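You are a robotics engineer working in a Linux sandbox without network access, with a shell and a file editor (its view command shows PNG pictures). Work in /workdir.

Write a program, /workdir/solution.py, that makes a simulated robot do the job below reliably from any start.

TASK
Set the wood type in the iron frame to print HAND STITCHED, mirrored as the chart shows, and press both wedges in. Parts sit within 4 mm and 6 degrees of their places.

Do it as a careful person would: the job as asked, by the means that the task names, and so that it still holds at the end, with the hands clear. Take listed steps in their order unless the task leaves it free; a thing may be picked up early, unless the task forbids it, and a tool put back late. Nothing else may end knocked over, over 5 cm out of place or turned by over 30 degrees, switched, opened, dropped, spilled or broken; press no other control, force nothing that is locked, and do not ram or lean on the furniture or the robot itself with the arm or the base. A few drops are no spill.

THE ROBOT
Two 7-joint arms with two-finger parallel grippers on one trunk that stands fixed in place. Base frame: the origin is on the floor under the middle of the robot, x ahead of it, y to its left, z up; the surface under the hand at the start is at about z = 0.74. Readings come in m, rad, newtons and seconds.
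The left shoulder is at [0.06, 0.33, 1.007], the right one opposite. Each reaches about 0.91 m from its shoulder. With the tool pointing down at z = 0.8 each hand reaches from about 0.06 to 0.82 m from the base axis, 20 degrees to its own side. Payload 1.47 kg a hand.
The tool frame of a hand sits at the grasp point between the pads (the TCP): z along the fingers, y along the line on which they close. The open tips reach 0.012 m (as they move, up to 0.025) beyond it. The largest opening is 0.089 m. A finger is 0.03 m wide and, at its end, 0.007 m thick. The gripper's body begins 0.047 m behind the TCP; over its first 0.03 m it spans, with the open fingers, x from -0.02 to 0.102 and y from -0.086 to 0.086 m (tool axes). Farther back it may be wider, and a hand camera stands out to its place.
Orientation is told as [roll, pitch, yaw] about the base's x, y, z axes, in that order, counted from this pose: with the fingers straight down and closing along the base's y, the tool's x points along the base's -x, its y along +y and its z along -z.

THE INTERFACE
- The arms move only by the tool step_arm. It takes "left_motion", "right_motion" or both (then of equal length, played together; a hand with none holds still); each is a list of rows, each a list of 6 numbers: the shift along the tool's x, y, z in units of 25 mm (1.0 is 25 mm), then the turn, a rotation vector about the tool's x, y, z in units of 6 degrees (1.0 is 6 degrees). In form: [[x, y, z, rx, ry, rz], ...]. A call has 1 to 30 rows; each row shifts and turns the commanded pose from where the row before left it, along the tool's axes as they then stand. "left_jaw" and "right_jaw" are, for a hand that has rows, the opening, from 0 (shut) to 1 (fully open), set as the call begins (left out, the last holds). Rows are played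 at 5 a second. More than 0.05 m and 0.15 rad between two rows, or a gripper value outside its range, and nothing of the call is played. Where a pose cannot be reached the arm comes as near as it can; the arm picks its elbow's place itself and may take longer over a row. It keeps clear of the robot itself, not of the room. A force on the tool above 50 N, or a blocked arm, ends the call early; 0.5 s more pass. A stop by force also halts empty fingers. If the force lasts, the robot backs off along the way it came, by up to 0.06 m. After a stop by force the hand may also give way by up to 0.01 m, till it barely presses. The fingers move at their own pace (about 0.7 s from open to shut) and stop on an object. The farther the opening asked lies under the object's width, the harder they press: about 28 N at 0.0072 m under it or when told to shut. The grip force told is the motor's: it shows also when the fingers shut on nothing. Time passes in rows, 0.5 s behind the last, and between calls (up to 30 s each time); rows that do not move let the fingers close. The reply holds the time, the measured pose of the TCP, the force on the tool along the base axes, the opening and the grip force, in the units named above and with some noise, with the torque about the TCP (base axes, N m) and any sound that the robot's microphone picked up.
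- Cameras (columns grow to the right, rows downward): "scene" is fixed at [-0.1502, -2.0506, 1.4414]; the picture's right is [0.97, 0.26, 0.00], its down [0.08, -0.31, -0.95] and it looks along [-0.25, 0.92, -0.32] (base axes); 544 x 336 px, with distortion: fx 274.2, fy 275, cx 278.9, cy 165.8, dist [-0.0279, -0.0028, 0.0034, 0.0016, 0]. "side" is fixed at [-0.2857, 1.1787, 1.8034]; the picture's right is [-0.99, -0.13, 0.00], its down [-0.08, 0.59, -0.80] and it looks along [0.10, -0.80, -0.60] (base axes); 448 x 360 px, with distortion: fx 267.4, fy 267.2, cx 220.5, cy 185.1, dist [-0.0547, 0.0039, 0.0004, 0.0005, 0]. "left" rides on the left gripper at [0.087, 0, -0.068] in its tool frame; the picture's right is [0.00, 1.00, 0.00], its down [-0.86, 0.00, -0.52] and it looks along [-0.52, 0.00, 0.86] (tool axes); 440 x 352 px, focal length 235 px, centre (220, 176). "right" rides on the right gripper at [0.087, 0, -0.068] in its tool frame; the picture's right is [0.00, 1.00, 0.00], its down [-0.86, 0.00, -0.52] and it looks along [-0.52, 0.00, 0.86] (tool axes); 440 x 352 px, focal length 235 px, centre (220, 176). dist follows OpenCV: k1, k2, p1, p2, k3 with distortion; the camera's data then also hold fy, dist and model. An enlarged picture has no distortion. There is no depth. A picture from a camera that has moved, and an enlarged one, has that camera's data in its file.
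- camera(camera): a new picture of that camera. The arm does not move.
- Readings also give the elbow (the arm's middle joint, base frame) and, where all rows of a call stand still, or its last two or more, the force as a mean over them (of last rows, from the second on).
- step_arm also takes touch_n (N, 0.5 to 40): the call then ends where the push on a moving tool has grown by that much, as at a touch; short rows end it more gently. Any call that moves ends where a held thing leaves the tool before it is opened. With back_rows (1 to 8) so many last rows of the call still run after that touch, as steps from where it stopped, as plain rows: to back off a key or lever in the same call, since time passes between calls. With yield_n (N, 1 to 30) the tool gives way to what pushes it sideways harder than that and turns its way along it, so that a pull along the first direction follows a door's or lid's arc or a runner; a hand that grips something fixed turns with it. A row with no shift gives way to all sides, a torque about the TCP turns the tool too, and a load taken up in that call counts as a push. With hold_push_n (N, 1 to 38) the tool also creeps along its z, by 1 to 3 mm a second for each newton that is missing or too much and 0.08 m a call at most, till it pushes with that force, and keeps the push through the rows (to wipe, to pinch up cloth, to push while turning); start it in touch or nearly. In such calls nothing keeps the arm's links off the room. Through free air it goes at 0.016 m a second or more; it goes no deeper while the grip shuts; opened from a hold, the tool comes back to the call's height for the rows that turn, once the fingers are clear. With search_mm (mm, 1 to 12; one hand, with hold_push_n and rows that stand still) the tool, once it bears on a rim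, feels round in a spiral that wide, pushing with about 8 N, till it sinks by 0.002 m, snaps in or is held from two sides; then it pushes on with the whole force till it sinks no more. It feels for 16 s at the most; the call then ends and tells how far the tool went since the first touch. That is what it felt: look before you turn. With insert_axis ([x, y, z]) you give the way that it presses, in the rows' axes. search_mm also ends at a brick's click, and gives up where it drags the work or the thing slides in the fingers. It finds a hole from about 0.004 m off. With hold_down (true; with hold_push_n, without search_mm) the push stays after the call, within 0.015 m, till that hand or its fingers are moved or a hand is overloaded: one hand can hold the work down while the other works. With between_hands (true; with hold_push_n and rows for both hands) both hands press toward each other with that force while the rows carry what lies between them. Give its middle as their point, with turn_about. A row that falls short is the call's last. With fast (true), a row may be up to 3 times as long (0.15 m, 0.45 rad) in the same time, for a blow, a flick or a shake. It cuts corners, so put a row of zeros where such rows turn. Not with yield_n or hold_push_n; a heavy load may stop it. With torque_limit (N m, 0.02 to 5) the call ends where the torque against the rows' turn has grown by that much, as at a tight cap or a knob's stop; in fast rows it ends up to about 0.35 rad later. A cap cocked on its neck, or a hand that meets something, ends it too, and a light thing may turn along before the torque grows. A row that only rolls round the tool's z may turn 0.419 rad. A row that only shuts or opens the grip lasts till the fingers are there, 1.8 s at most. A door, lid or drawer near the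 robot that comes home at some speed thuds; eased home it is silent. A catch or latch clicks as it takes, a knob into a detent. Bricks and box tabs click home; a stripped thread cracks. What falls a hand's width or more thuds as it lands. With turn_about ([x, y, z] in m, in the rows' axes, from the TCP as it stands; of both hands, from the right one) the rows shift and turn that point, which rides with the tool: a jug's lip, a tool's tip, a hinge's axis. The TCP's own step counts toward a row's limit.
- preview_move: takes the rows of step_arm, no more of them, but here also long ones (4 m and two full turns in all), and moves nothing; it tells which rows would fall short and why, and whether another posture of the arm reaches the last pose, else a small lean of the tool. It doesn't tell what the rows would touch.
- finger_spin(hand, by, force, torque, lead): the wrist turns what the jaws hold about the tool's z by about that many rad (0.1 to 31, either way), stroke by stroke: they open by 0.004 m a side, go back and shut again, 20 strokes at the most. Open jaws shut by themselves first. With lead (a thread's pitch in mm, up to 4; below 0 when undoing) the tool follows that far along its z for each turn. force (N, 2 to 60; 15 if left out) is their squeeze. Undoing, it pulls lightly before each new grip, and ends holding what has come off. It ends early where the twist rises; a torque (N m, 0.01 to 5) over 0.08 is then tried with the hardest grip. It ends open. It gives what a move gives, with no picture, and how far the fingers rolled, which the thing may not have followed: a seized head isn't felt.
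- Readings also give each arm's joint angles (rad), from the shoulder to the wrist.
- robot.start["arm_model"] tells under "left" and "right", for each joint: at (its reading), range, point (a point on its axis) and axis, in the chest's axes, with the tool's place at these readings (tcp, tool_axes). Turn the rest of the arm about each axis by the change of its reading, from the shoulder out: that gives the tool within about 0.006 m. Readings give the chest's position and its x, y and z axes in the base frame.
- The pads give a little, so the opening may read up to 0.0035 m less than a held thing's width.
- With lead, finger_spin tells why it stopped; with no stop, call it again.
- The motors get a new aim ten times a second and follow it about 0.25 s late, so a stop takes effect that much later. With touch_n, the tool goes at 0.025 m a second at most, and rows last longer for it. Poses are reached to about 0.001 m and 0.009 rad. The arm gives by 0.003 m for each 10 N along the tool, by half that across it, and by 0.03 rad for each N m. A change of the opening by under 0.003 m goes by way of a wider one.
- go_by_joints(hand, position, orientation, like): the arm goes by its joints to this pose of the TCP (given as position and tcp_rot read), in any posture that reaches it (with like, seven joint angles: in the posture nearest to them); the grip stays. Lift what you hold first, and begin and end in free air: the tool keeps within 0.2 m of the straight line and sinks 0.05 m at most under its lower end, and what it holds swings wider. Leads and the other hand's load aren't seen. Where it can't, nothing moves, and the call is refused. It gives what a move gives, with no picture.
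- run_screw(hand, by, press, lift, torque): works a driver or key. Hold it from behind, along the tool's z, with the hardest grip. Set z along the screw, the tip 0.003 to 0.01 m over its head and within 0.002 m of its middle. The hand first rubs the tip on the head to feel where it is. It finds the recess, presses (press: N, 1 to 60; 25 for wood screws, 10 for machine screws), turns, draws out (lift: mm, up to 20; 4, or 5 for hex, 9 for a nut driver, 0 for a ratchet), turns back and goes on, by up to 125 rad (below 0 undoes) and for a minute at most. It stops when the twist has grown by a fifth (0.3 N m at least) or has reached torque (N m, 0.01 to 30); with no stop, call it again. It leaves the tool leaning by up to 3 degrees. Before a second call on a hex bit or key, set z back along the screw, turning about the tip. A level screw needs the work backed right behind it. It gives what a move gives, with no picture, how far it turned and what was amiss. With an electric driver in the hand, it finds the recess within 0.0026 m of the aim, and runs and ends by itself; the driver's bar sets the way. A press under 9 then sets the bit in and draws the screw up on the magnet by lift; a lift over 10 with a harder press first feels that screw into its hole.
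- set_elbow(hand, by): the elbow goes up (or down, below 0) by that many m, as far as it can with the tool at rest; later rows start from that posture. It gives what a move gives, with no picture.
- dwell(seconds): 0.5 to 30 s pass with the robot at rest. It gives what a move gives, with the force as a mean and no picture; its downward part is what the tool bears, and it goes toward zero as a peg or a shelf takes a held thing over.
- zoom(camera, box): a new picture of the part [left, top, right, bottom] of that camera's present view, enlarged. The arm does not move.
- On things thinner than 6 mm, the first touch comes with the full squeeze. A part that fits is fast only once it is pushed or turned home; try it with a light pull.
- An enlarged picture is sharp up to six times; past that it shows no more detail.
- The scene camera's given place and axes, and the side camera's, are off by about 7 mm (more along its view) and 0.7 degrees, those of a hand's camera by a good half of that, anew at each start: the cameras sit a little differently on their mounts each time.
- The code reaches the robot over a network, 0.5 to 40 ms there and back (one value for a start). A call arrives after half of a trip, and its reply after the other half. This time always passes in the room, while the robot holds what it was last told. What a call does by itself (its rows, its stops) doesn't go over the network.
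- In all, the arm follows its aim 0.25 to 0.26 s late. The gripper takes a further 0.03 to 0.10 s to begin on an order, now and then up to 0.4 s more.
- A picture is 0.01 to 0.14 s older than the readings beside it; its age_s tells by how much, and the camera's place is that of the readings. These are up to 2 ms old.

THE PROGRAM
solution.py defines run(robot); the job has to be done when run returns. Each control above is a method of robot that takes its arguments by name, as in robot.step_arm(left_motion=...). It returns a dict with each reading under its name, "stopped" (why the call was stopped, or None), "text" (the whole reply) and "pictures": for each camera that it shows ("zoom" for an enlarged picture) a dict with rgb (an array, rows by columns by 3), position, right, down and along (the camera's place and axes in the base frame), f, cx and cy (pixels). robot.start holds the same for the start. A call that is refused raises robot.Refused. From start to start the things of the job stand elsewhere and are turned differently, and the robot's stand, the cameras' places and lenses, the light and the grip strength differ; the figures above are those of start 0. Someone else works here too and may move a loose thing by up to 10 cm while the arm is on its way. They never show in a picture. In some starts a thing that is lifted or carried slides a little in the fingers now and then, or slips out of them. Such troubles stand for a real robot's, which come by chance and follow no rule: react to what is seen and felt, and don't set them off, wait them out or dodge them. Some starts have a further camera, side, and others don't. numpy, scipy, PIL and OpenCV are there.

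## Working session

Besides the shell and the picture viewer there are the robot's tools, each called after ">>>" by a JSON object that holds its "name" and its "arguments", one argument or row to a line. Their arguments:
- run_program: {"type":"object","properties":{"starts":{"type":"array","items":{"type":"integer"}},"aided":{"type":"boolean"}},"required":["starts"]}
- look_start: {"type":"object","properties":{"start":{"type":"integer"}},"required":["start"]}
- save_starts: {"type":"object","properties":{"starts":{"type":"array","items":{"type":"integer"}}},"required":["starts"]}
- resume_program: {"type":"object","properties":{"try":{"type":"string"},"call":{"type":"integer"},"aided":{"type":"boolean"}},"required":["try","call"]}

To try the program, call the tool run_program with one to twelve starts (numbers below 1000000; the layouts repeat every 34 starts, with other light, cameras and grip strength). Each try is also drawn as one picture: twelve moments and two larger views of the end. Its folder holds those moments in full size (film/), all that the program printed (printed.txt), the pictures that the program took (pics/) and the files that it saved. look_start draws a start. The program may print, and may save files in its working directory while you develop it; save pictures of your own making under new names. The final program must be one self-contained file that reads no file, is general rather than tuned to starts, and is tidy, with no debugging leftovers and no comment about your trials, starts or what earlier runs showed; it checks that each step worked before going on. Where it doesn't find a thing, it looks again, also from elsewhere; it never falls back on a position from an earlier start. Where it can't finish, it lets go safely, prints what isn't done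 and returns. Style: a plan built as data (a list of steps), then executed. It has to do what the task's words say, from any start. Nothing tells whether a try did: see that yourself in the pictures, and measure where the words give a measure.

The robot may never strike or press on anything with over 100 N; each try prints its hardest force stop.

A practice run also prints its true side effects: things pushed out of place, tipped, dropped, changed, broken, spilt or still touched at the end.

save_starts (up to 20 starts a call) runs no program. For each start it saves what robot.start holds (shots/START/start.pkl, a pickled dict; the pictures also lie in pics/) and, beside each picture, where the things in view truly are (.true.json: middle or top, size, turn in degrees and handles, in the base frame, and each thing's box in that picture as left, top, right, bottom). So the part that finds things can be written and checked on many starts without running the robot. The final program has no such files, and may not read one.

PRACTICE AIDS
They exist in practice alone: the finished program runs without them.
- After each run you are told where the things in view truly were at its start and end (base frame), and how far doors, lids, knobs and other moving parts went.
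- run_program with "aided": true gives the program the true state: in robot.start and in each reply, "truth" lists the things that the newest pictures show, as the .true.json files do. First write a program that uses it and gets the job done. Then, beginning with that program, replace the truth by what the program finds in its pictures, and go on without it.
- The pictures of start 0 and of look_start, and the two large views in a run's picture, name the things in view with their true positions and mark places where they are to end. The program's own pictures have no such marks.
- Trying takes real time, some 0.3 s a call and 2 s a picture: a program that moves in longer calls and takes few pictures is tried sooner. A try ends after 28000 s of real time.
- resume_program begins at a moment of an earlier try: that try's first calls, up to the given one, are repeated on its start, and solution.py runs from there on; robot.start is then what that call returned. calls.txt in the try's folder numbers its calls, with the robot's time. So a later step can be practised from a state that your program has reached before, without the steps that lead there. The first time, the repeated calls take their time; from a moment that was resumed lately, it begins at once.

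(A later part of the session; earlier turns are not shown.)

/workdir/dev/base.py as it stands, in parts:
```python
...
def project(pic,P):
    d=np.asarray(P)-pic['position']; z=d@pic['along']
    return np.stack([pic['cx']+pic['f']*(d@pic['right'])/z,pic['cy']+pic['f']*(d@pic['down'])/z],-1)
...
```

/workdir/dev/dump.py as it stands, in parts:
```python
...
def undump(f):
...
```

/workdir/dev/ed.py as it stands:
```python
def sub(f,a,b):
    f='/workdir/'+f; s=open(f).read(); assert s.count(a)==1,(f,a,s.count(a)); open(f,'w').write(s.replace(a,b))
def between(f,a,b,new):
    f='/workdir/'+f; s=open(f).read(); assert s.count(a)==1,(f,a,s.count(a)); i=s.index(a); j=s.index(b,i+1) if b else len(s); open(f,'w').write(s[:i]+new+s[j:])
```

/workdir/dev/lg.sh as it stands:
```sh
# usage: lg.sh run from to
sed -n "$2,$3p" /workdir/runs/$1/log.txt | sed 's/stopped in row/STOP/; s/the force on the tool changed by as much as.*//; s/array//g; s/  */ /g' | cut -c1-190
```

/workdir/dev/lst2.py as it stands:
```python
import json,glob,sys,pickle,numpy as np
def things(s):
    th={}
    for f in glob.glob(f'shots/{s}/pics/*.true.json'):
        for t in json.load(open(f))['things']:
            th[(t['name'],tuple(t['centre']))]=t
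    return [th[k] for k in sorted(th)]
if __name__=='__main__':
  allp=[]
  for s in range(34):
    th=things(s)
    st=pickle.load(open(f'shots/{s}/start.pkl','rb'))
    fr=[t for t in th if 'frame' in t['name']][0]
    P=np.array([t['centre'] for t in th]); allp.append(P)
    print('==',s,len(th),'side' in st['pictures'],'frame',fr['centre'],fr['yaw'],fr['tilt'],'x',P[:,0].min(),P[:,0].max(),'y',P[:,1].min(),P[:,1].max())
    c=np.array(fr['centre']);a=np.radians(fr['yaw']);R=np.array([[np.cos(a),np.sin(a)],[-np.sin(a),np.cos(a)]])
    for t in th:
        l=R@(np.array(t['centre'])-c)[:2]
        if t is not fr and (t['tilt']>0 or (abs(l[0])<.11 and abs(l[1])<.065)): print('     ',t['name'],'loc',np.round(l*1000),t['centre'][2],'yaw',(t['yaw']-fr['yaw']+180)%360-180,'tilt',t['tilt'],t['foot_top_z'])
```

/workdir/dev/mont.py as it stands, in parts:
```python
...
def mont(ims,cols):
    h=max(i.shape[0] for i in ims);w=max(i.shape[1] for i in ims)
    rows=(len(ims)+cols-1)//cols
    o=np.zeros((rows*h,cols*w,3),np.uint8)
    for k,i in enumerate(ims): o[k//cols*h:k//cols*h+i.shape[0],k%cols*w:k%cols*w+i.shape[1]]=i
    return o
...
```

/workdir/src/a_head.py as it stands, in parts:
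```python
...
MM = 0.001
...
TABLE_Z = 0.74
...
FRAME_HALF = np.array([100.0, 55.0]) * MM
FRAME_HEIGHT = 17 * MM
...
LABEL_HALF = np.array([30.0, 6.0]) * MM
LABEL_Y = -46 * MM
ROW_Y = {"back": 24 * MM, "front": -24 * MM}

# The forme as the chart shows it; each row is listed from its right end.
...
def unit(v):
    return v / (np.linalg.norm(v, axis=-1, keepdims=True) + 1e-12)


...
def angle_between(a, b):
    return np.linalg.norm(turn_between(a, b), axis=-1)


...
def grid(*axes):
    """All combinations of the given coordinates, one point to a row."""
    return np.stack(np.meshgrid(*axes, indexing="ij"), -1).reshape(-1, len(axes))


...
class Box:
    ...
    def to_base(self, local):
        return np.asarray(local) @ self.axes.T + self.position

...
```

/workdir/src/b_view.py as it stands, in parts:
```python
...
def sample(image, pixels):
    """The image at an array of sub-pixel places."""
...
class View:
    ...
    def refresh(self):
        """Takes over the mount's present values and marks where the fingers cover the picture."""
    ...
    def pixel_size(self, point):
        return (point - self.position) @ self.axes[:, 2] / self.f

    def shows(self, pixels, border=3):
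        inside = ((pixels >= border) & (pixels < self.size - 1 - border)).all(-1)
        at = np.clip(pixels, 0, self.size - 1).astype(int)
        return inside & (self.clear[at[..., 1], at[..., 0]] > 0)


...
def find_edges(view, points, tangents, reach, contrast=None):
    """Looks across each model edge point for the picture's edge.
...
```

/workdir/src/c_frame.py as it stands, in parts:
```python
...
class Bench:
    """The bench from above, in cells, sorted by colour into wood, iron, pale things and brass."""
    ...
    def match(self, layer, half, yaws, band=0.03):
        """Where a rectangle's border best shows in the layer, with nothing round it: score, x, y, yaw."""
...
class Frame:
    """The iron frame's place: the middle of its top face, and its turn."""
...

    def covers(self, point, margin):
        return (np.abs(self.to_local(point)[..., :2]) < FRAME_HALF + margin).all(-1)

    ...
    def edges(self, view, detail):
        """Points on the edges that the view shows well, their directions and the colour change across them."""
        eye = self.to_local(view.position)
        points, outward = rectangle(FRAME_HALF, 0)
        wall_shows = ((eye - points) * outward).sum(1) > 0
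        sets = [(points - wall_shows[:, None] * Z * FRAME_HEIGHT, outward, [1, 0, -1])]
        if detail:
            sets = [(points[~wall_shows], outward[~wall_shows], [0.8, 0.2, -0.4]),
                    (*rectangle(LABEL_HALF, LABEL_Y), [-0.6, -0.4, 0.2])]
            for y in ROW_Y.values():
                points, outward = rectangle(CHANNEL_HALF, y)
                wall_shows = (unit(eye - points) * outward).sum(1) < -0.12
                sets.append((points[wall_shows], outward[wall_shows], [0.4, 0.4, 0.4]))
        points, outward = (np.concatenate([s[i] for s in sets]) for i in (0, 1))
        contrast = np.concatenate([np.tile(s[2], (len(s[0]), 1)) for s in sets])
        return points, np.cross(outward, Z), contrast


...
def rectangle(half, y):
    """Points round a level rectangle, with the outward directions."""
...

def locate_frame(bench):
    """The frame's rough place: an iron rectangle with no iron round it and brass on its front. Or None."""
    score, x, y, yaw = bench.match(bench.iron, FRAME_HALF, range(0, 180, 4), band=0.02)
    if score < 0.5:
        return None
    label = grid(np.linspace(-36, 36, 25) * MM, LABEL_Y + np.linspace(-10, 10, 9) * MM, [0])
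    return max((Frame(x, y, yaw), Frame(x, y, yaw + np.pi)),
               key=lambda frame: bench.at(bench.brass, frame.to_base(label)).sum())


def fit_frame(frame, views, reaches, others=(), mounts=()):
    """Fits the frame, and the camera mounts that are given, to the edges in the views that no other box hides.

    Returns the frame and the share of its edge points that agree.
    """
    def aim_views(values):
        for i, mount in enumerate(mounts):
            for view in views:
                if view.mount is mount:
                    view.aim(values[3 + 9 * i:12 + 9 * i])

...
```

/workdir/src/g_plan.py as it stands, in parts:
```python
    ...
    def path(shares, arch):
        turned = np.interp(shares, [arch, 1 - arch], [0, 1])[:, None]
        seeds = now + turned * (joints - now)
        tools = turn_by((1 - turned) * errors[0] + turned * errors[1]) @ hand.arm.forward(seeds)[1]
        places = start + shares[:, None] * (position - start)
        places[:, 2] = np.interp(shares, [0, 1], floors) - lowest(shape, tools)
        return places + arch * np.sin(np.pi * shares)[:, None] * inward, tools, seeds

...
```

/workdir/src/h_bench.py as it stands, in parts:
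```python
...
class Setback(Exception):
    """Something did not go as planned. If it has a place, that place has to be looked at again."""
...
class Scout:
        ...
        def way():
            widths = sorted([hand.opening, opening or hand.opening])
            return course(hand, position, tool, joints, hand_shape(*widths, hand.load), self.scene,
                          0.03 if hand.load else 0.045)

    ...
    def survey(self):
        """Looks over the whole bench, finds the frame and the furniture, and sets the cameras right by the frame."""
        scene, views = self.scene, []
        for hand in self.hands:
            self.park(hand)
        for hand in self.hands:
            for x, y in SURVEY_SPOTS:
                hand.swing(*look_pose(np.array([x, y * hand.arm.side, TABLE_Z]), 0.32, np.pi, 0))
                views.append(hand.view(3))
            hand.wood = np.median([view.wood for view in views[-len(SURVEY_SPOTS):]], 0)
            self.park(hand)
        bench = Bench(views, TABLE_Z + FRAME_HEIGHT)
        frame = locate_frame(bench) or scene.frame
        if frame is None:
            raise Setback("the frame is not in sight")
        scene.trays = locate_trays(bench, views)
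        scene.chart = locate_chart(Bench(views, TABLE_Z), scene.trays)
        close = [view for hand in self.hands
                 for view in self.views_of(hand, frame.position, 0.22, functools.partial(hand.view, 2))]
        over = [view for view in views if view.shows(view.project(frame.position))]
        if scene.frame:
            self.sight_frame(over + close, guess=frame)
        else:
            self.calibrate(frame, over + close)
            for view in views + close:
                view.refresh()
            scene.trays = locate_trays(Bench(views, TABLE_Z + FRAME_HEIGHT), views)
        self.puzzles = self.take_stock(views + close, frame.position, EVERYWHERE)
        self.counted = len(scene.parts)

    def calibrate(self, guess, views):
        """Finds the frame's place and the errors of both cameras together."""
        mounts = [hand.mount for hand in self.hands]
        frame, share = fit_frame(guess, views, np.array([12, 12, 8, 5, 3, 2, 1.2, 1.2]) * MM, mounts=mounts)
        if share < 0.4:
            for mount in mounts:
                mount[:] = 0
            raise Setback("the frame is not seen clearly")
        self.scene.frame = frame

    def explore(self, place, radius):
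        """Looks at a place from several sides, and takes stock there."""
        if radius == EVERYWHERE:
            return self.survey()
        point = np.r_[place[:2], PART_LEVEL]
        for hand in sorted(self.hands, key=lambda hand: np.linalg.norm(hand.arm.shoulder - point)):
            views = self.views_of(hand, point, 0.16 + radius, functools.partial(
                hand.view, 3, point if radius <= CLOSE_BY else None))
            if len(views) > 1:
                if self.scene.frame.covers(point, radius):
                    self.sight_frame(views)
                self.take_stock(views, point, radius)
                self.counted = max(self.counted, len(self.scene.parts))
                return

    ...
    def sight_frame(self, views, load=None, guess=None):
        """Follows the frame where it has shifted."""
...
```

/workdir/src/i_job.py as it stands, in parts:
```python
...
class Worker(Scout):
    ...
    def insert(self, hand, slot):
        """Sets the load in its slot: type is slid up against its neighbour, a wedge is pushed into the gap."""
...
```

>>> {"name": "run_program", "arguments": {
  "starts": [104,106,107,108,110,114,115]
}}

```text
start 104: the program ran to its end; ended at 930 s after 1040 calls; force stops 0; side effects: none; picture: runs/017_start104/film.png
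truly, at the start (base frame, m): iron type frame middle [0.543, 0.146, 0.748], turned -104.0 degrees; letter h block middle [0.371, 0.549, 0.752], turned 142.0 degrees; letter a block middle [0.584, 0.548, 0.752], turned -165.0 degrees; letter n block middle [0.562, 0.123, 0.763], turned -96.0 degrees; letter d block middle [0.623, 0.306, 0.768], turned -62.0 degrees; sprig block middle [0.415, -0.306, 0.752], turned 107.0 degrees; letter s block middle [0.654, 0.015, 0.752], turned -86.0 degrees; letter t block middle [0.521, -0.139, 0.768], turned -143.0 degrees; letter i block middle [0.433, 0.247, 0.752], turned 165.0 degrees; letter t block middle [0.626, -0.103, 0.768], turned -91.0 degrees; letter c block middle [0.442, 0.476, 0.768], turned 105.0 degrees; letter h block middle [0.377, 0.209, 0.752], turned 160.0 degrees; letter e block middle [0.414, 0.429, 0.768], turned 7.0 degrees; letter d block middle [0.506, 0.333, 0.768], turned 162.0 degrees; brass wedge middle [0.347, 0.076, 0.757], turned 131.0 degrees; brass wedge middle [0.495, 0.008, 0.757], turned -64.0 degrees
truly, at the end (base frame, m): iron type frame middle [0.543, 0.146, 0.748], turned -104.0 degrees; letter h block middle [0.524, 0.165, 0.759], turned -104.0 degrees; letter a block middle [0.556, 0.094, 0.759], turned -104.0 degrees; letter n block middle [0.56, 0.114, 0.759], turned -104.0 degrees; letter d block middle [0.565, 0.132, 0.759], turned -104.0 degrees; sprig block middle [0.574, 0.17, 0.759], turned -104.0 degrees; letter s block middle [0.503, 0.084, 0.759], turned -104.0 degrees; letter t block middle [0.507, 0.101, 0.759], turned -104.0 degrees; letter i block middle [0.511, 0.115, 0.759], turned -104.0 degrees; letter t block middle [0.514, 0.129, 0.759], turned -104.0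 degrees; letter c block middle [0.519, 0.146, 0.759], turned -104.0 degrees; letter h block middle [0.55, 0.074, 0.759], turned -104.0 degrees; letter e block middle [0.527, 0.183, 0.759], turned -104.0 degrees; letter d block middle [0.532, 0.2, 0.759], turned -104.0 degrees; brass wedge middle [0.536, 0.219, 0.764], turned 76.0 degrees; brass wedge middle [0.583, 0.208, 0.764], turned -104.0 degrees
The type is set and both wedges are pressed in.

start 106: the program ran to its end; ended at 847 s after 801 calls; force stops 0; side effects: none; picture: runs/017_start106/film.png
truly, at the start (base frame, m): iron type frame middle [0.574, 0.007, 0.748], turned -98.0 degrees; letter h block middle [0.616, 0.348, 0.768], turned -56.0 degrees; letter a block middle [0.721, 0.244, 0.752], turned 103.0 degrees; letter n block middle [0.673, -0.027, 0.752], turned -145.0 degrees; letter d block middle [0.384, 0.059, 0.752], turned 123.0 degrees; sprig block middle [0.438, 0.03, 0.752], turned -58.0 degrees; letter s block middle [0.376, -0.11, 0.752], turned -54.0 degrees; letter t block middle [0.61, -0.083, 0.769], turned 61.0 degrees; letter i block middle [0.483, 0.024, 0.752], turned -2.0 degrees; letter t block middle [0.55, 0.021, 0.763], turned -34.0 degrees; letter c block middle [0.407, 0.259, 0.768], turned 168.0 degrees; letter h block middle [0.501, -0.115, 0.75], turned -89.0 degrees; letter e block middle [0.393, 0.114, 0.752], turned 54.0 degrees; letter d block middle [0.688, 0.064, 0.752], turned -2.0 degrees; brass wedge middle [0.561, -0.462, 0.757], turned -160.0 degrees; brass wedge middle [0.609, -0.159, 0.757], turned -90.0 degrees
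truly, at the end (base frame, m): iron type frame middle [0.574, 0.007, 0.748], turned -98.0 degrees; letter h block middle [0.588, -0.063, 0.759], turned -98.0 degrees; letter a block middle [0.591, -0.043, 0.759], turned -98.0 degrees; letter n block middle [0.593, -0.023, 0.759], turned -98.0 degrees; letter d block middle [0.558, 0.06, 0.759], turned -98.0 degrees; sprig block middle [0.602, 0.034, 0.759], turned -98.0 degrees; letter s block middle [0.54, -0.058, 0.759], turned -98.0 degrees; letter t block middle [0.543, -0.041, 0.759], turned -98.0 degrees; letter i block middle [0.545, -0.027, 0.759], turned -98.0 degrees; letter t block middle [0.547, -0.013, 0.759], turned -98.0 degrees; letter c block middle [0.549, 0.005, 0.759], turned -98.0 degrees; letter h block middle [0.552, 0.024, 0.759], turned -98.0 degrees; letter e block middle [0.555, 0.043, 0.759], turned -98.0 degrees; letter d block middle [0.596, -0.004, 0.759], turned -98.0 degrees; brass wedge middle [0.608, 0.073, 0.764], turned -98.0 degrees; brass wedge middle [0.56, 0.08, 0.764], turned -98.0 degrees
While trying to set S (place 1 from the right in the front row): the fingers stopped 0 mm apart, which does not fit S
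While trying to set wedge (place 6 from the right in the back row): the fingers stopped 15 mm apart, which does not fit wedge
The type is set and both wedges are pressed in.

start 107: the program ran to its end; ended at 730 s after 701 calls; force stops 0; side effects: none; picture: runs/017_start107/film.png
truly, at the start (base frame, m): iron type frame middle [0.52, 0.088, 0.748], turned -93.0 degrees; letter h block middle [0.656, 0.208, 0.752], turned 172.0 degrees; letter a block middle [0.515, 0.396, 0.768], turned -5.0 degrees; letter n block middle [0.662, -0.021, 0.752], turned -34.0 degrees; letter d block middle [0.685, 0.369, 0.768], turned 163.0 degrees; sprig block middle [0.404, 0.022, 0.752], turned 172.0 degrees; letter s block middle [0.435, 0.141, 0.748], turned -177.0 degrees; letter t block middle [0.593, -0.054, 0.752], turned 156.0 degrees; letter i block middle [0.426, 0.177, 0.752], turned 34.0 degrees; letter t block middle [0.552, -0.036, 0.752], turned 75.0 degrees; letter c block middle [0.441, 0.259, 0.768], turned -7.0 degrees; letter h block middle [0.534, 0.312, 0.768], turned 90.0 degrees; letter e block middle [0.633, 0.11, 0.752], turned -86.0 degrees; letter d block middle [0.527, 0.123, 0.769], turned 100.0 degrees; brass wedge middle [0.418, -0.345, 0.757], turned 14.0 degrees; brass wedge middle [0.514, -0.369, 0.757], turned -96.0 degrees
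truly, at the end (base frame, m): iron type frame middle [0.52, 0.088, 0.748], turned -93.0 degrees; letter h block middle [0.541, 0.019, 0.759], turned -93.0 degrees; letter a block middle [0.541, 0.039, 0.759], turned -93.0 degrees; letter n block middle [0.542, 0.059, 0.759], turned -93.0 degrees; letter d block middle [0.498, 0.139, 0.759], turned -93.0 degrees; sprig block middle [0.545, 0.117, 0.759], turned -93.0 degrees; letter s block middle [0.492, 0.019, 0.759], turned -93.0 degrees; letter t block middle [0.494, 0.066, 0.759], turned -93.0 degrees; letter i block middle [0.494, 0.051, 0.759], turned -93.0 degrees; letter t block middle [0.493, 0.037, 0.759], turned -93.0 degrees; letter c block middle [0.496, 0.083, 0.759], turned -93.0 degrees; letter h block middle [0.497, 0.103, 0.759], turned -93.0 degrees; letter e block middle [0.497, 0.121, 0.759], turned -93.0 degrees; letter d block middle [0.543, 0.079, 0.759], turned -93.0 degrees; brass wedge middle [0.5, 0.158, 0.764], turned -93.0 degrees; brass wedge middle [0.548, 0.156, 0.764], turned -93.0 degrees
The type is set and both wedges are pressed in.

start 108: the program ran to its end; ended at 1020 s after 1146 calls; force stops 0; side effects: none; picture: runs/017_start108/film.png
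truly, at the start (base frame, m): iron type frame middle [0.546, 0.064, 0.748], turned -87.0 degrees; letter h block middle [0.43, 0.285, 0.768], turned -172.0 degrees; letter a block middle [0.384, 0.165, 0.752], turned 42.0 degrees; letter n block middle [0.636, -0.02, 0.752], turned 26.0 degrees; letter d block middle [0.683, 0.402, 0.768], turned -118.0 degrees; sprig block middle [0.708, -0.226, 0.752], turned 89.0 degrees; letter s block middle [0.436, -0.405, 0.752], turned -81.0 degrees; letter t block middle [0.505, -0.284, 0.768], turned -109.0 degrees; letter i block middle [0.392, 0.077, 0.752], turned 18.0 degrees; letter t block middle [0.389, -0.003, 0.752], turned 62.0 degrees; letter c block middle [0.379, 0.338, 0.752], turned 91.0 degrees; letter h block middle [0.503, 0.111, 0.769], turned 39.0 degrees; letter e block middle [0.626, 0.111, 0.752], turned 88.0 degrees; letter d block middle [0.463, 0.064, 0.749], turned -17.0 degrees; brass wedge middle [0.579, -0.113, 0.757], turned 90.0 degrees; brass wedge middle [0.505, -0.034, 0.774], turned 174.0 degrees
truly, at the end (base frame, m): iron type frame middle [0.546, 0.064, 0.748], turned -87.0 degrees; letter h block middle [0.522, 0.077, 0.759], turned -87.0 degrees; letter a block middle [0.571, 0.018, 0.759], turned -87.0 degrees; letter n block middle [0.571, 0.038, 0.759], turned -87.0 degrees; letter d block middle [0.57, 0.057, 0.759], turned -87.0 degrees; sprig block middle [0.569, 0.096, 0.759], turned -88.0 degrees; letter s block middle [0.524, -0.007, 0.759], turned -87.0 degrees; letter t block middle [0.524, 0.01, 0.759], turned -87.0 degrees; letter i block middle [0.523, 0.025, 0.759], turned -87.0 degrees; letter t block middle [0.522, 0.039, 0.759], turned -87.0 degrees;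 letter c block middle [0.522, 0.057, 0.759], turned -87.0 degrees; letter h block middle [0.573, -0.002, 0.759], turned -87.0 degrees; letter e block middle [0.521, 0.095, 0.759], turned -87.0 degrees; letter d block middle [0.52, 0.113, 0.759], turned -88.0 degrees; brass wedge middle [0.519, 0.132, 0.764], turned 92.0 degrees; brass wedge middle [0.567, 0.135, 0.764], turned 93.0 degrees
While trying to set H (place 1 from the right in the back row): the fingers stopped 0 mm apart, which does not fit H
While trying to set wedge (place 6 from the right in the back row): the load slipped out
The type is set and both wedges are pressed in.

start 110: the program ran to its end; ended at 1133 s after 1070 calls; force stops 0; side effects: none; picture: runs/017_start110/film.png
truly, at the start (base frame, m): iron type frame middle [0.556, -0.065, 0.748], turned -89.0 degrees; letter h block middle [0.506, 0.247, 0.768], turned 149.0 degrees; letter a block middle [0.561, 0.141, 0.768], turned 129.0 degrees; letter n block middle [0.468, -0.343, 0.768], turned 108.0 degrees; letter d block middle [0.716, 0.027, 0.752], turned -52.0 degrees; sprig block middle [0.66, -0.174, 0.752], turned 153.0 degrees; letter s block middle [0.517, -0.03, 0.769], turned 167.0 degrees; letter t block middle [0.379, -0.44, 0.752], turned 10.0 degrees; letter i block middle [0.695, -0.033, 0.752], turned 61.0 degrees; letter t block middle [0.471, -0.167, 0.752], turned 173.0 degrees; letter c block middle [0.714, 0.213, 0.752], turned 4.0 degrees; letter h block middle [0.439, 0.056, 0.752], turned 120.0 degrees; letter e block middle [0.394, -0.013, 0.752], turned 38.0 degrees; letter d block middle [0.439, -0.1, 0.752], turned 4.0 degrees; brass wedge middle [0.548, -0.505, 0.757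], turned 16.0 degrees; brass wedge middle [0.588, -0.091, 0.76], turned -180.0 degrees
truly, at the end (base frame, m): iron type frame middle [0.556, -0.065, 0.748], turned -89.0 degrees; letter h block middle [0.531, 0.002, 0.759], turned 91.0 degrees; letter a block middle [0.531, -0.019, 0.759], turned 91.0 degrees; letter n block middle [0.531, -0.039, 0.759], turned 91.0 degrees; letter d block middle [0.581, -0.115, 0.759], turned 91.0 degrees; sprig block middle [0.532, -0.096, 0.759], turned 91.0 degrees; letter s block middle [0.579, 0.005, 0.759], turned 91.0 degrees; letter i block middle [0.579, -0.027, 0.759], turned 91.0 degrees; letter t block middle [0.58, -0.042, 0.759], turned 91.0 degrees; letter c block middle [0.58, -0.059, 0.759], turned 91.0 degrees; letter h block middle [0.58, -0.079, 0.759], turned 91.0 degrees; letter e block middle [0.581, -0.097, 0.759], turned 91.0 degrees; letter d block middle [0.532, -0.058, 0.759], turned 91.0 degrees; brass wedge middle [0.533, -0.135, 0.764], turned -89.0 degrees; wedge parts board middle [0.545, -0.345, 0.75], turned -90.0 degrees; letter r block middle [0.63, -0.415, 0.768], turned -90.0 degrees
While trying to set T (place 2 from the right in the front row): the fingers stopped 0 mm apart, which does not fit T
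While trying to set T (place 4 from the right in the front row): the load slipped out
While trying to set D (place 8 from the right in the front row): the load slipped out
The type is set and both wedges are pressed in.

start 114: the program ran to its end; ended at 814 s after 804 calls; force stops 0; side effects: none; picture: runs/017_start114/film.png
truly, at the start (base frame, m): iron type frame middle [0.587, -0.013, 0.748], turned -83.0 degrees; letter h block middle [0.701, 0.31, 0.768], turned -173.0 degrees; letter a block middle [0.478, 0.324, 0.768], turned -129.0 degrees; letter n block middle [0.604, 0.049, 0.763], turned -88.0 degrees; letter d block middle [0.708, 0.194, 0.768], turned -170.0 degrees; sprig block middle [0.743, -0.063, 0.752], turned -148.0 degrees; letter s block middle [0.618, -0.327, 0.768], turned -100.0 degrees; letter t block middle [0.512, -0.33, 0.768], turned 82.0 degrees; letter i block middle [0.651, 0.118, 0.752], turned -109.0 degrees; letter t block middle [0.5, -0.215, 0.768], turned 71.0 degrees; letter c block middle [0.559, 0.278, 0.768], turned 171.0 degrees; letter h block middle [0.541, -0.145, 0.752], turned 57.0 degrees; letter e block middle [0.561, 0.004, 0.759], turned -167.0 degrees; letter d block middle [0.543, 0.409, 0.752], turned 83.0 degrees; brass wedge middle [0.741, -0.25, 0.773], turned 58.0 degrees; brass wedge middle [0.595, -0.449, 0.748], turned 134.0 degrees
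truly, at the end (base frame, m): iron type frame middle [0.587, -0.013, 0.748], turned -83.0 degrees; letter h block middle [0.618, -0.078, 0.759], turned -83.0 degrees; letter a block middle [0.616, -0.057, 0.759], turned -83.0 degrees; letter n block middle [0.615, -0.037, 0.759], turned -83.0 degrees; letter d block middle [0.612, -0.018, 0.759], turned -83.0 degrees; sprig block middle [0.608, 0.02, 0.759], turned -84.0 degrees; letter s block middle [0.571, -0.085, 0.759], turned -83.0 degrees; letter t block middle [0.567, -0.039, 0.759], turned -84.0 degrees; letter i block middle [0.568, -0.054, 0.759], turned -83.0 degrees; letter t block middle [0.57, -0.068, 0.759], turned -83.0 degrees; letter c block middle [0.564, -0.022, 0.759], turned -84.0 degrees; letter h block middle [0.562, -0.002, 0.759], turned -84.0 degrees; letter e block middle [0.559, 0.017, 0.759], turned -83.0 degrees; letter d block middle [0.558, 0.034, 0.759], turned -83.0 degrees; brass wedge middle [0.603, 0.059, 0.764], turned 96.0 degrees; brass wedge middle [0.555, 0.053, 0.764], turned -84.0 degrees
While trying to set D (place 8 from the right in the front row): the fingers stopped 0 mm apart, which does not fit D
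The type is set and both wedges are pressed in.

start 115: the program ran to its end; ended at 898 s after 897 calls; force stops 0; side effects: none; picture: runs/017_start115/film.png
truly, at the start (base frame, m): iron type frame middle [0.605, 0.08, 0.748], turned -90.0 degrees; letter h block middle [0.603, 0.314, 0.768], turned 122.0 degrees; letter a block middle [0.741, 0.508, 0.752], turned -45.0 degrees; letter n block middle [0.617, 0.007, 0.769], turned 128.0 degrees; letter d block middle [0.729, 0.361, 0.768], turned -96.0 degrees; sprig block middle [0.623, -0.133, 0.768], turned -48.0 degrees; letter s block middle [0.659, 0.159, 0.769], turned 33.0 degrees; letter t block middle [0.705, 0.012, 0.752], turned 103.0 degrees; letter i block middle [0.481, 0.041, 0.752], turned 121.0 degrees; letter t block middle [0.521, 0.058, 0.752], turned 124.0 degrees; letter c block middle [0.687, 0.438, 0.768], turned 132.0 degrees; letter h block middle [0.677, 0.078, 0.752], turned -130.0 degrees; letter e block middle [0.717, 0.169, 0.752], turned -117.0 degrees; letter d block middle [0.563, 0.008, 0.769], turned 73.0 degrees; brass wedge middle [0.605, -0.061, 0.757], turned 108.0 degrees; brass wedge middle [0.54, -0.202, 0.773], turned 177.0 degrees
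truly, at the end (base frame, m): iron type frame middle [0.605, 0.08, 0.748], turned -90.0 degrees; letter h block middle [0.629, 0.013, 0.759], turned -90.0 degrees; letter a block middle [0.629, 0.033, 0.759], turned -90.0 degrees; letter n block middle [0.629, 0.053, 0.759], turned -90.0 degrees; letter d block middle [0.581, 0.13, 0.759], turned -90.0 degrees; sprig block middle [0.629, 0.111, 0.759], turned -90.0 degrees; letter s block middle [0.581, 0.011, 0.759], turned -90.0 degrees; letter t block middle [0.581, 0.057, 0.759], turned -90.0 degrees; letter i block middle [0.581, 0.042, 0.759], turned -90.0 degrees; letter t block middle [0.581, 0.028, 0.759], turned -90.0 degrees; letter c block middle [0.581, 0.075, 0.759], turned -90.0 degrees; letter h block middle [0.581, 0.094, 0.759], turned -90.0 degrees; letter e block middle [0.581, 0.113, 0.759], turned -90.0 degrees; letter d block middle [0.629, 0.073, 0.759], turned -90.0 degrees; brass wedge middle [0.629, 0.15, 0.764], turned 90.0 degrees; brass wedge middle [0.581, 0.15, 0.764], turned 90.0 degrees
While trying to set sprig (place 5 from the right in the back row): the fingers stopped 0 mm apart, which does not fit sprig
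While trying to set D (place 8 from the right in the front row): the load slipped out
While trying to set wedge (place 9 from the right in the front row): the fingers stopped 14 mm apart, which does not fit wedge
The type is set and both wedges are pressed in.
```

View /workdir/runs/017_start110/film.png

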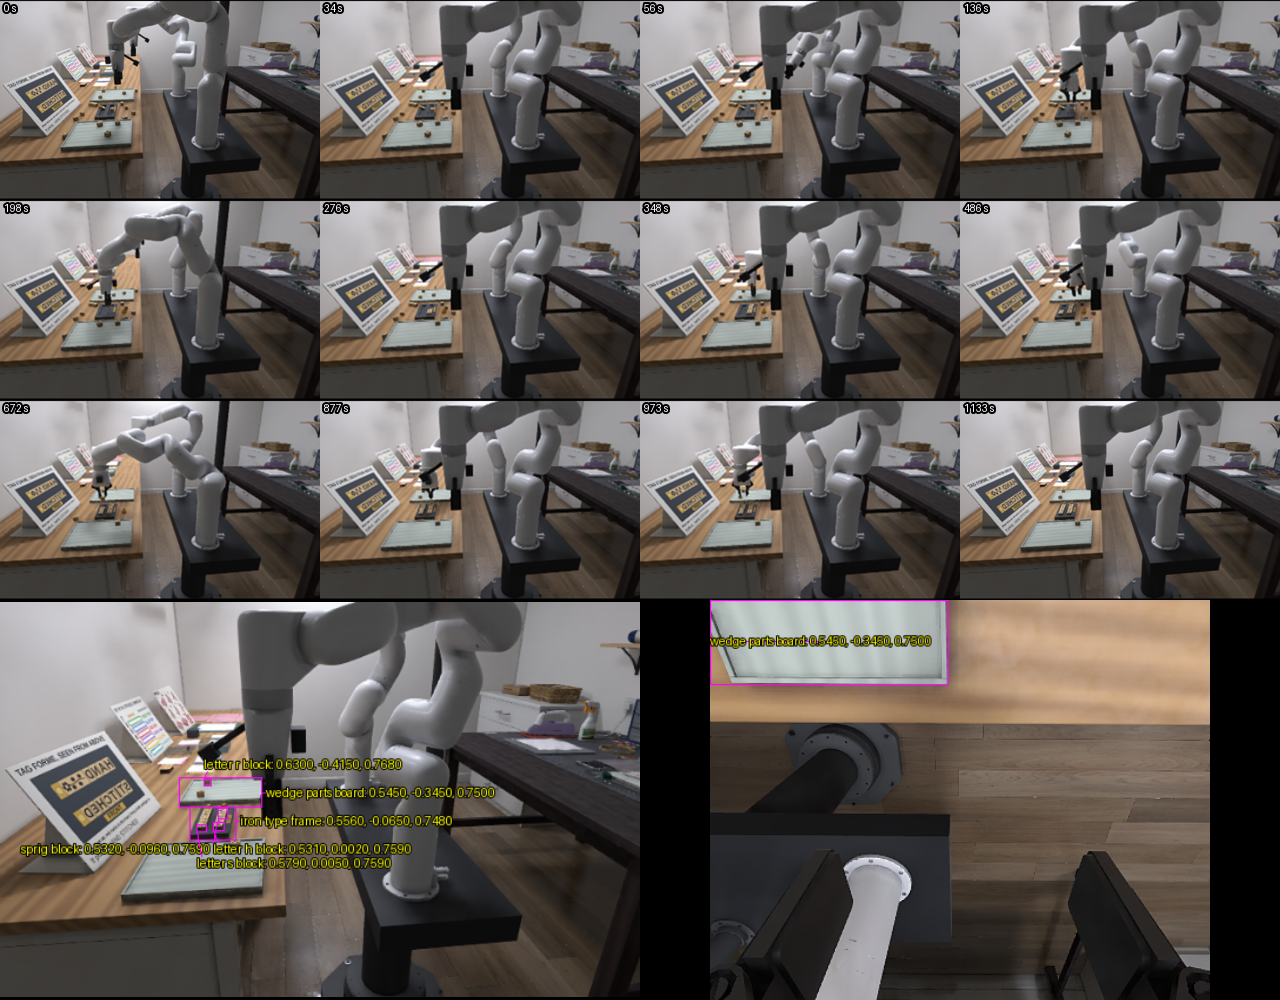

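```bash
cd /workdir; head -12 runs/017_start110/log.txt | cut -c1-200; grep -H "mounts" runs/017*/log.txt | cut -c1-220; grep -H END runs/017*/log.txt; python - <<'E'
import sys; sys.path.insert(0,'/workdir/dev')
from lst2 import things
print([ (s,[t['yaw'] for t in things(s) if 'frame' in t['name']][0]) for s in range(34)])
E
```

```text
   0.0 #0  STEP look over the bench
   0.0 #0  survey
  99.4 #251    frame [ 0.55  4.34 -1.47] share 0.74
  99.4 #251    stock cpu 30.3 [6, 0] puzzles ACDDEHHIKLNRSTTsww
  99.4 #251          <D +z t0 [438.8 -99.3 752.2] yaw4 cr1.01 ld41>
  99.4 #251          <H +z t0 [438.9  56.8 752.2] yaw120 cr1.00 ld37>
  99.4 #251          <T +z t0 [ 470.8 -166.1  752.3] yaw173 cr0.97 ld58>
  99.4 #251          <I +z t0 [694.8 -32.3 752.3] yaw61 cr0.92 ld21>
  99.4 #251          <D +z t0 [715.7  27.7 752.3] yaw-52 cr0.99 ld36>
  99.4 #251          <sprig +z t0 [ 659.9 -173.3  752.4] yaw153 cr1.00 ld433>
  99.4 #251          <S +z t0 [517.3 -29.1 769.3] yaw167 cr0.97 ld30>
  99.4 #251          <E +z t0 [393.8 -12.3 752.1] yaw39 cr1.00 ld32>
runs/017_start104/log.txt:  93.6 #251    mounts [-1.79  3.24 -1.9  -1.51  5.13  1.57 -0.38  0.63  0.29] [-3.55  0.73 -0.5   2.23 -1.07  5.92  0.38 -0.63 -0.28] frame [543.48 145.53 256.32] chart True 2
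runs/017_start104/log.txt: 691.1 #847      mounts [-1.79  3.24 -1.9  -1.51  5.13  1.57 -0.38  0.63  0.29] [-3.55  0.73 -0.5   2.23 -1.07  5.92  0.38 -0.63 -0.28] frame [543.46 145.51 256.32] chart True 2
runs/017_start106/log.txt:  98.5 #251    mounts [-0.69  1.11 -3.76 -2.31 -3.99 -0.76 -0.37 -0.65  0.4 ] [-0.99 -1.24 -8.68  6.07 -5.81 10.62  0.38  0.66 -0.08] frame [573.67   7.58 261.66] chart True 2
runs/017_start107/log.txt:  94.8 #251    mounts [-3.47  1.2  -4.28  1.74 -6.11  6.19  0.54  0.3   0.89] [  0.07   2.53   1.71 -10.09   3.75   1.41  -0.55  -0.27   0.29] frame [519.72  87.25 266.8 ] chart True 2
runs/017_start108/log.txt:  97.5 #251    mounts [-0.8  -1.94 -0.78 -4.23 -3.14 -1.53 -0.35  0.55  0.87] [ 3.1   1.79  2.04  7.05 -3.07 -2.62  0.35 -0.58 -0.72] frame [546.12  63.99 272.49] chart True 2
runs/017_start108/log.txt: 880.0 #1041      mounts [-0.8  -1.94 -0.78 -4.23 -3.14 -1.53 -0.35  0.55  0.87] [ 3.1   1.79  2.04  7.05 -3.07 -2.62  0.35 -0.58 -0.72] frame [546.1   64.06 272.48] chart True 2
runs/017_start110/log.txt:  99.4 #251    mounts [ 1.21  1.01 -1.12  2.38  0.68  4.06 -0.21 -0.51  0.21] [-0.24  2.29  7.79 -5.79 -1.56 -5.68  0.22  0.48 -0.1 ] frame [555.64 -64.6   90.53] chart True 2
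runs/017_start114/log.txt:  95.7 #251    mounts [ 1.03  1.27 -3.74  5.22  5.28 -4.87  0.43  0.77 -0.43] [ 2.74  2.23  3.81  3.07  2.42 -6.35 -0.42 -0.73 -0.26] frame [587.29 -14.31 276.62] chart True 2
runs/017_start115/log.txt:  97.6 #251    mounts [ 0.48  4.05 -9.4   2.81 -0.06  2.12 -0.4   0.44  1.19] [-2.81 -0.8  -4.71  1.29  6.33 10.59  0.4  -0.43 -0.79] frame [605.31  80.02 269.96] chart True 2
runs/017_start104/log.txt: 929.5 #1040  END real 1019 cpu 110 mem 481
runs/017_start106/log.txt: 846.7 #801  END real 881 cpu 80 mem 483
runs/017_start107/log.txt: 730.5 #701  END real 760 cpu 74 mem 480
runs/017_start108/log.txt:1019.5 #1146  END real 1082 cpu 119 mem 489
runs/017_start110/log.txt:1132.8 #1070  END real 1099 cpu 93 mem 475
runs/017_start114/log.txt: 814.3 #804  END real 876 cpu 76 mem 479
runs/017_start115/log.txt: 898.1 #897  END real 945 cpu 77 mem 475
[(0, -93.0), (1, -90.0), (2, -104.0), (3, 13.0), (4, -98.0), (5, -93.0), (6, -87.0), (7, -90.0), (8, -89.0), (9, -92.0), (10, -89.0), (11, -90.0), (12, -83.0), (13, -90.0), (14, 92.0), (15, -90.0), (16, -90.0), (17, -88.0), (18, -84.0), (19, -90.0), (20, -97.0), (21, 17.0), (22, -89.0), (23, -74.0), (24, -93.0), (25, 176.0), (26, 140.0), (27, -95.0), (28, -92.0), (29, 48.0), (30, -88.0), (31, -92.0), (32, -93.0), (33, 123.0)]
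```

```bash
cd /workdir; cat > dev/t_lab.py <<'E'
import sys,time; sys.path.insert(0,'/workdir/dev')
from dump import *
ims=[]
for f in sorted(glob.glob('runs/01[67]*/d01_stock.pkl')):
    job,sc,views=undump(f); fr=sc.frame
    P=fr.to_base(grid(np.arange(-60,60,.6)[::-1]*MM,np.arange(-105,105,.6)*MM,[0])[:,[1,0,2]]).reshape(200,350,3)
    v=max((v for v in views[:16] if v.shows(v.project(fr.position))),key=lambda v:v.shows(v.project(P)).mean()+unit(v.position-fr.position)[2])
    im=sample(v.rgb,v.project(P))[:,:,::-1].copy(); cv2.putText(im,f[5:17],(2,12),0,.45,(255,255,255)); ims.append(im)
cv2.imwrite('v/lab.png',mont(ims,4))
E
python dev/t_lab.py
```

```text
(no output)
```

View /workdir/v/lab.png

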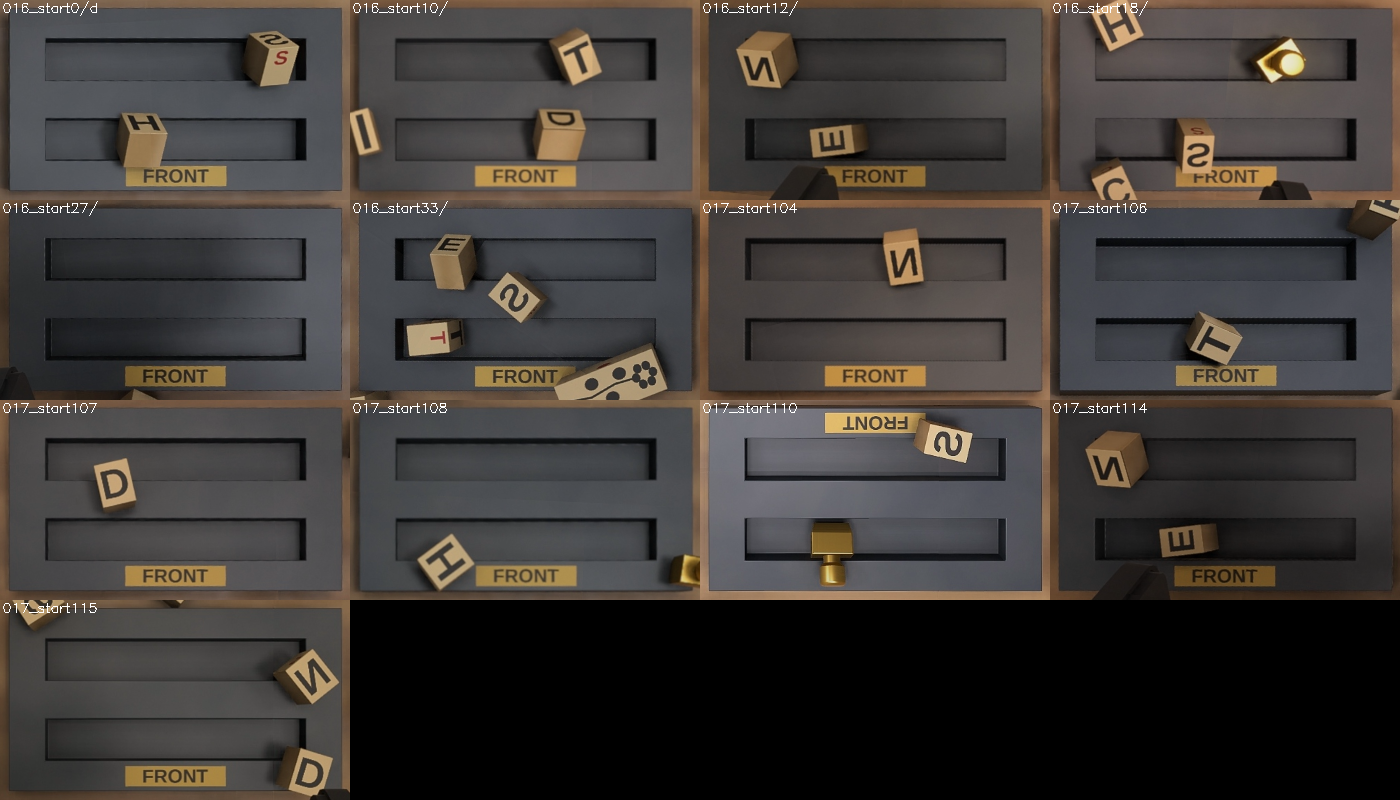

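```bash
cd /workdir; python - <<'E'
import sys; sys.path.insert(0,'dev')
from ed import *
between('src/c_frame.py','def locate_frame(bench):','def fit_frame(','''def locate_frame(bench):
    """The frame's rough place, front and back not told apart: an iron rectangle with no iron round it. Or None."""
    score, *values = bench.match(bench.iron, FRAME_HALF, range(0, 180, 4), band=0.02)
    return Frame(*values) if score > 0.5 else None


def label_shown(frame, views):
    """The share of the outline of the label FRONT that the views show where this frame would have it."""
    points, outward = rectangle(LABEL_HALF, LABEL_Y)
    places, tangents = frame.to_base(points), np.cross(outward, Z) @ frame.axes.T
    agreed = tried = 0
    for view in views:
        found, _, strength = find_edges(view, places, tangents, 1.2 * MM, np.tile(LABEL_CONTRAST, (len(points), 1)))
        misses = np.linalg.norm(found - view.project(places), axis=1) * view.pixel_size(frame.position)
        agreed += ((strength > 0.05) & (misses < 0.6 * MM)).sum()
        tried += view.shows(view.project(places)).sum()
    return agreed / max(tried, 20)


''')
sub('src/c_frame.py','LABEL_Y), [-0.6, -0.4, 0.2])]','LABEL_Y), LABEL_CONTRAST)]')
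sub('src/a_head.py','LABEL_Y = -46 * MM\n','LABEL_Y = -46 * MM\nLABEL_CONTRAST = (-0.6, -0.4, 0.2)\n')
sub('src/c_frame.py','''    def covers(self, point, margin):''','''    def both_ways(self):
        """This frame, and the same with front and back changed over."""
        return self, Frame(*self.values + [0, 0, np.pi])

    def covers(self, point, margin):''')
sub('src/h_bench.py','''            self.sight_frame(over + close, guess=frame)
''','''            self.sight_frame(over + close, guess=min(frame.both_ways(),
                                                     key=lambda way: angle_between(way.axes, scene.frame.axes)))
''')
between('src/h_bench.py','    def calibrate(','    def explore(','''    def calibrate(self, guess, views):
        """Finds the frame's place and the errors of both cameras together, and the frame's front by its label."""
        mounts = [hand.mount for hand in self.hands]
        frame, _ = fit_frame(guess, views, np.array([12, 12, 8, 5, 3, 2]) * MM, mounts=mounts)
        frame = max(frame.both_ways(), key=lambda way: label_shown(way, views))
        frame, share = fit_frame(frame, views, np.array([2, 1.2, 1.2]) * MM, mounts=mounts)
        front, back = (label_shown(way, views) for way in frame.both_ways())
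        if share < 0.4 or front < back + 0.1:
            for mount in mounts:
                mount[:] = 0
            raise Setback("the frame and its label are not seen clearly")
        self.scene.frame = frame

''')
E
grep -n "brass" src/c_frame.py src/e_find.py src/e_scene.py src/h_bench.py
cat > dev/t_lab2.py <<'E'
import sys,time; sys.path.insert(0,'/workdir/dev')
from dump import *
for f in sorted(glob.glob('runs/01[67]*/d01_stock.pkl')):
    job,sc,views=undump(f); old=[h.mount.copy() for h in job.hands]; f0=sc.frame
    for v in views:
        v.mount=job.hands[int(np.abs(v.mount-old[0]).max()>1e-9)].mount
    for h in job.hands: h.mount[:]=0
    for v in views: v.refresh()
    g=locate_frame(Bench(views[:16],TABLE_Z+FRAME_HEIGHT)); vs=[v for v in views[:16] if v.shows(v.project(g.position))]+views[16:]
    job.calibrate(g,vs); s=int(re.search(r'start(\d+)',f).group(1))
    print(s,['%.2f'%label_shown(w,vs) for w in sc.frame.both_ways()],sc.frame.values*[1e3,1e3,57.3],[t['yaw']%360 for t in things(s%34) if 'frame' in t['name']],np.abs(np.array([h.mount for h in job.hands])-old).max()*1e3)
E
python dev/t_lab2.py
```

```text
src/c_frame.py:4:    """The bench from above, in cells, sorted by colour into wood, iron, pale things and brass."""
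src/c_frame.py:20:        self.wood, self.iron, self.pale, self.brass = votes / np.maximum(self.seen, 1)
src/c_frame.py:26:        brass = green - blue > 0.3
src/c_frame.py:27:        return np.array([~grey & ~brass & (green > -0.45), grey & (green < -0.08), grey & (green >= -0.08), brass])
0 ['0.82', '0.00'] [499.26   7.66 266.77] [267.0] 0.2320381508227929
10 ['0.75', '0.01'] [642.86  62.29 270.69] [271.0] 0.16872540986131393
12 ['0.59', '0.00'] [587.68 -13.21 276.53] [277.0] 0.18657793381497872
18 ['0.57', '0.00'] [583.66  24.13 276.17] [276.0] 0.4169039113319003
27 ['0.77', '0.00'] [699.16 -88.02 264.81] [265.0] 0.19338474516085274
33 ['0.70', '0.00'] [527.18  66.37 122.83] [123.0] 0.11075685627773106
104 ['0.66', '0.02'] [543.48 145.54 256.32] [256.0] 0.1722027048021604
106 ['0.65', '0.00'] [573.66   7.57 261.66] [262.0] 0.08875690847759757
107 ['0.80', '0.00'] [519.72  87.25 266.8 ] [267.0] 0.08056608481379901
108 ['0.61', '0.00'] [546.12  63.99 272.48] [273.0] 0.24110398498785723
110 ['0.68', '0.03'] [555.61 -64.6  270.54] [271.0] 0.7905634219344368
114 ['0.85', '0.00'] [587.29 -14.33 276.62] [277.0] 0.12827377034068135
115 ['0.84', '0.00'] [605.31  80.04 269.97] [270.0] 0.30163439329092184
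```

```bash
cd /workdir; for s in 104 106 107 108 110 114 115; do echo "== $s"; grep -nE "SETBACK|REFUSED|seek|survey|explore|put_away|SEARCH|search_mm|pressed|STEP FAILED" runs/017_start$s/log.txt | sed 's/  */ /g' | cut -c1-130; done
```

```text
== 104
2: 0.0 #0 survey
97: 242.5 #340 move 2 {'hold_push_n': 5, 'search_mm': 2.5} [22.1 22.9 2.7] F [-0.7 -1. 0.5] stopped in row 2 (left hand): it sank 
246: 470.5 #508 move 2 {'hold_push_n': 5, 'search_mm': 2.5} [ 2. -25.4 -0. ] F [-0.6 0. 0.8] stopped in row 2 (left hand): it sank
253: 475.5 #515 seek H
254: 475.5 #515 explore [495. 145. 762.] 0.0350
261: 493.1 #530 seek H
262: 493.1 #530 explore [497.5 157.5 762. ] 0.0350
268: 514.8 #543 seek H
269: 514.8 #543 explore [495. 132.5 762. ] 0.0350
278: 534.6 #556 seek H
279: 534.6 #556 explore [492.5 7.5 762. ] 0.0350
283: 556.4 #569 seek H
284: 556.4 #569 explore [502.5 170. 762. ] 0.0350
290: 574.3 #582 seek H
291: 574.3 #582 explore [507.5 147.5 762. ] 0.0350
298: 598.6 #597 seek H
299: 598.6 #597 survey
371: 801.9 #911 move 2 {'hold_push_n': 5, 'search_mm': 2.5} [-33.8 -25.7 2.7] F [-0.1 0.8 0.9] stopped in row 2 (left hand): it sa
425: 872.1 #968 pressed True snapped True
449: 906.0 #993 pressed True snapped True
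451: 906.0 #993 explore [543.7 145.6 757. ] 0.1000
== 106
2: 0.0 #0 survey
143: 363.4 #411 SETBACK the fingers stopped 0 mm apart, which does not fit S
145: 363.4 #411 explore [ 375.9 -109.6 752.3] 0.0350
148: 387.2 #427 explore [ 375.9 -109.6 752.3] 0.1250
320: 715.9 #686 SETBACK the fingers stopped 15 mm apart, which does not fit wedge
322: 715.9 #686 explore [ 608.7 -158.6 757.8] 0.0350
349: 774.7 #727 pressed True snapped True
372: 812.0 #751 pressed True snapped True
374: 812.0 #751 explore [573.8 6.9 757. ] 0.1000
== 107
2: 0.0 #0 survey
327: 655.7 #624 pressed True snapped True
350: 695.3 #651 pressed True snapped True
352: 695.3 #651 explore [519.8 87.3 757. ] 0.1000
== 108
2: 0.0 #0 survey
26: 97.5 #251 explore [626.5 111.1 752.6] 0.0350
32: 148.3 #266 explore [379.5 338.4 752.5] 0.0350
58: 230.1 #321 SETBACK the fingers stopped 0 mm apart, which does not fit H
60: 230.1 #321 explore [436.5 -65.9 751.5] 0.0350
63: 253.7 #337 explore [436.5 -65.9 751.5] 0.1250
302: 653.2 #658 seek E
329: 708.9 #696 move 2 {'hold_push_n': 5, 'search_mm': 2.5} [-36. -23.9 2.7] F [-0.5 -0.2 0.8] stopped in row 2 (left hand): it sa
368: 773.9 #747 SETBACK the load slipped out
370: 773.9 #747 explore [564.9 144.1 844.9] 0.1250
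384: 786.9 #791 explore [564.9 144.1 844.9] inf
385: 786.9 #791 survey
433: 947.1 #1069 pressed True snapped True
456: 986.6 #1096 pressed True snapped True
458: 986.6 #1096 explore [546.2 63.5 757. ] 0.1000
== 110
2: 0.0 #0 survey
181: 380.8 #427 SETBACK the fingers stopped 0 mm apart, which does not fit T
183: 380.8 #427 explore [ 379.6 -439.1 751.8] 0.0350
186: 404.4 #444 explore [ 379.6 -439.1 751.8] 0.1250
242: 497.6 #542 SETBACK the load slipped out
244: 497.6 #542 explore [ 529.8 -106.6 845.9] 0.1250
360: 696.9 #708 SETBACK the load slipped out
362: 696.9 #708 explore [627.6 -16. 844.2] 0.1250
428: 798.6 #806 pressed False snapped False
432: 808.7 #811 pressed False snapped False
464: 868.1 #855 pressed False snapped False
468: 877.0 #859 pressed False snapped False
503: 928.8 #902 pressed True snapped False
528: 962.9 #926 pressed False snapped False
532: 971.7 #930 pressed False snapped False
564:1021.8 #970 pressed False snapped False
568:1030.8 #974 pressed False snapped False
600:1098.3 #1020 pressed True snapped False
602:1098.3 #1020 explore [555.4 -64.5 757. ] 0.1000
== 114
2: 0.0 #0 survey
302: 575.6 #585 SETBACK the fingers stopped 0 mm apart, which does not fit D
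304: 575.6 #585 explore [543.9 407.7 751.3] 0.0350
307: 592.1 #598 explore [543.9 407.7 751.3] 0.1250
352: 682.2 #691 pressed True snapped True
394: 780.5 #754 pressed True snapped True
396: 780.5 #754 explore [588. -14.9 757. ] 0.1000
== 115
2: 0.0 #0 survey
132: 356.1 #404 SETBACK the fingers stopped 0 mm apart, which does not fit sprig
134: 356.1 #404 explore [ 624.1 -133.6 768.2] 0.0350
137: 369.7 #417 explore [ 624.1 -133.6 768.2] 0.1250
286: 605.7 #620 move 2 {'hold_push_n': 5, 'search_mm': 2.5} [-17. -25.2 1.7] F [-0.6 1. -0.4] stopped in row 2 (left hand): it san
324: 654.9 #663 SETBACK the load slipped out
326: 654.9 #663 explore [706.8 332.1 847.8] 0.1250
381: 757.4 #770 pressed True snapped True
386: 773.1 #781 SETBACK the fingers stopped 14 mm apart, which does not fit wedge
388: 773.1 #781 explore [ 540.2 -202.3 773.6] 0.0350
398: 810.4 #805 put_away right
429: 862.4 #846 pressed True snapped True
431: 862.4 #846 explore [605.5 79. 757. ] 0.1000
```

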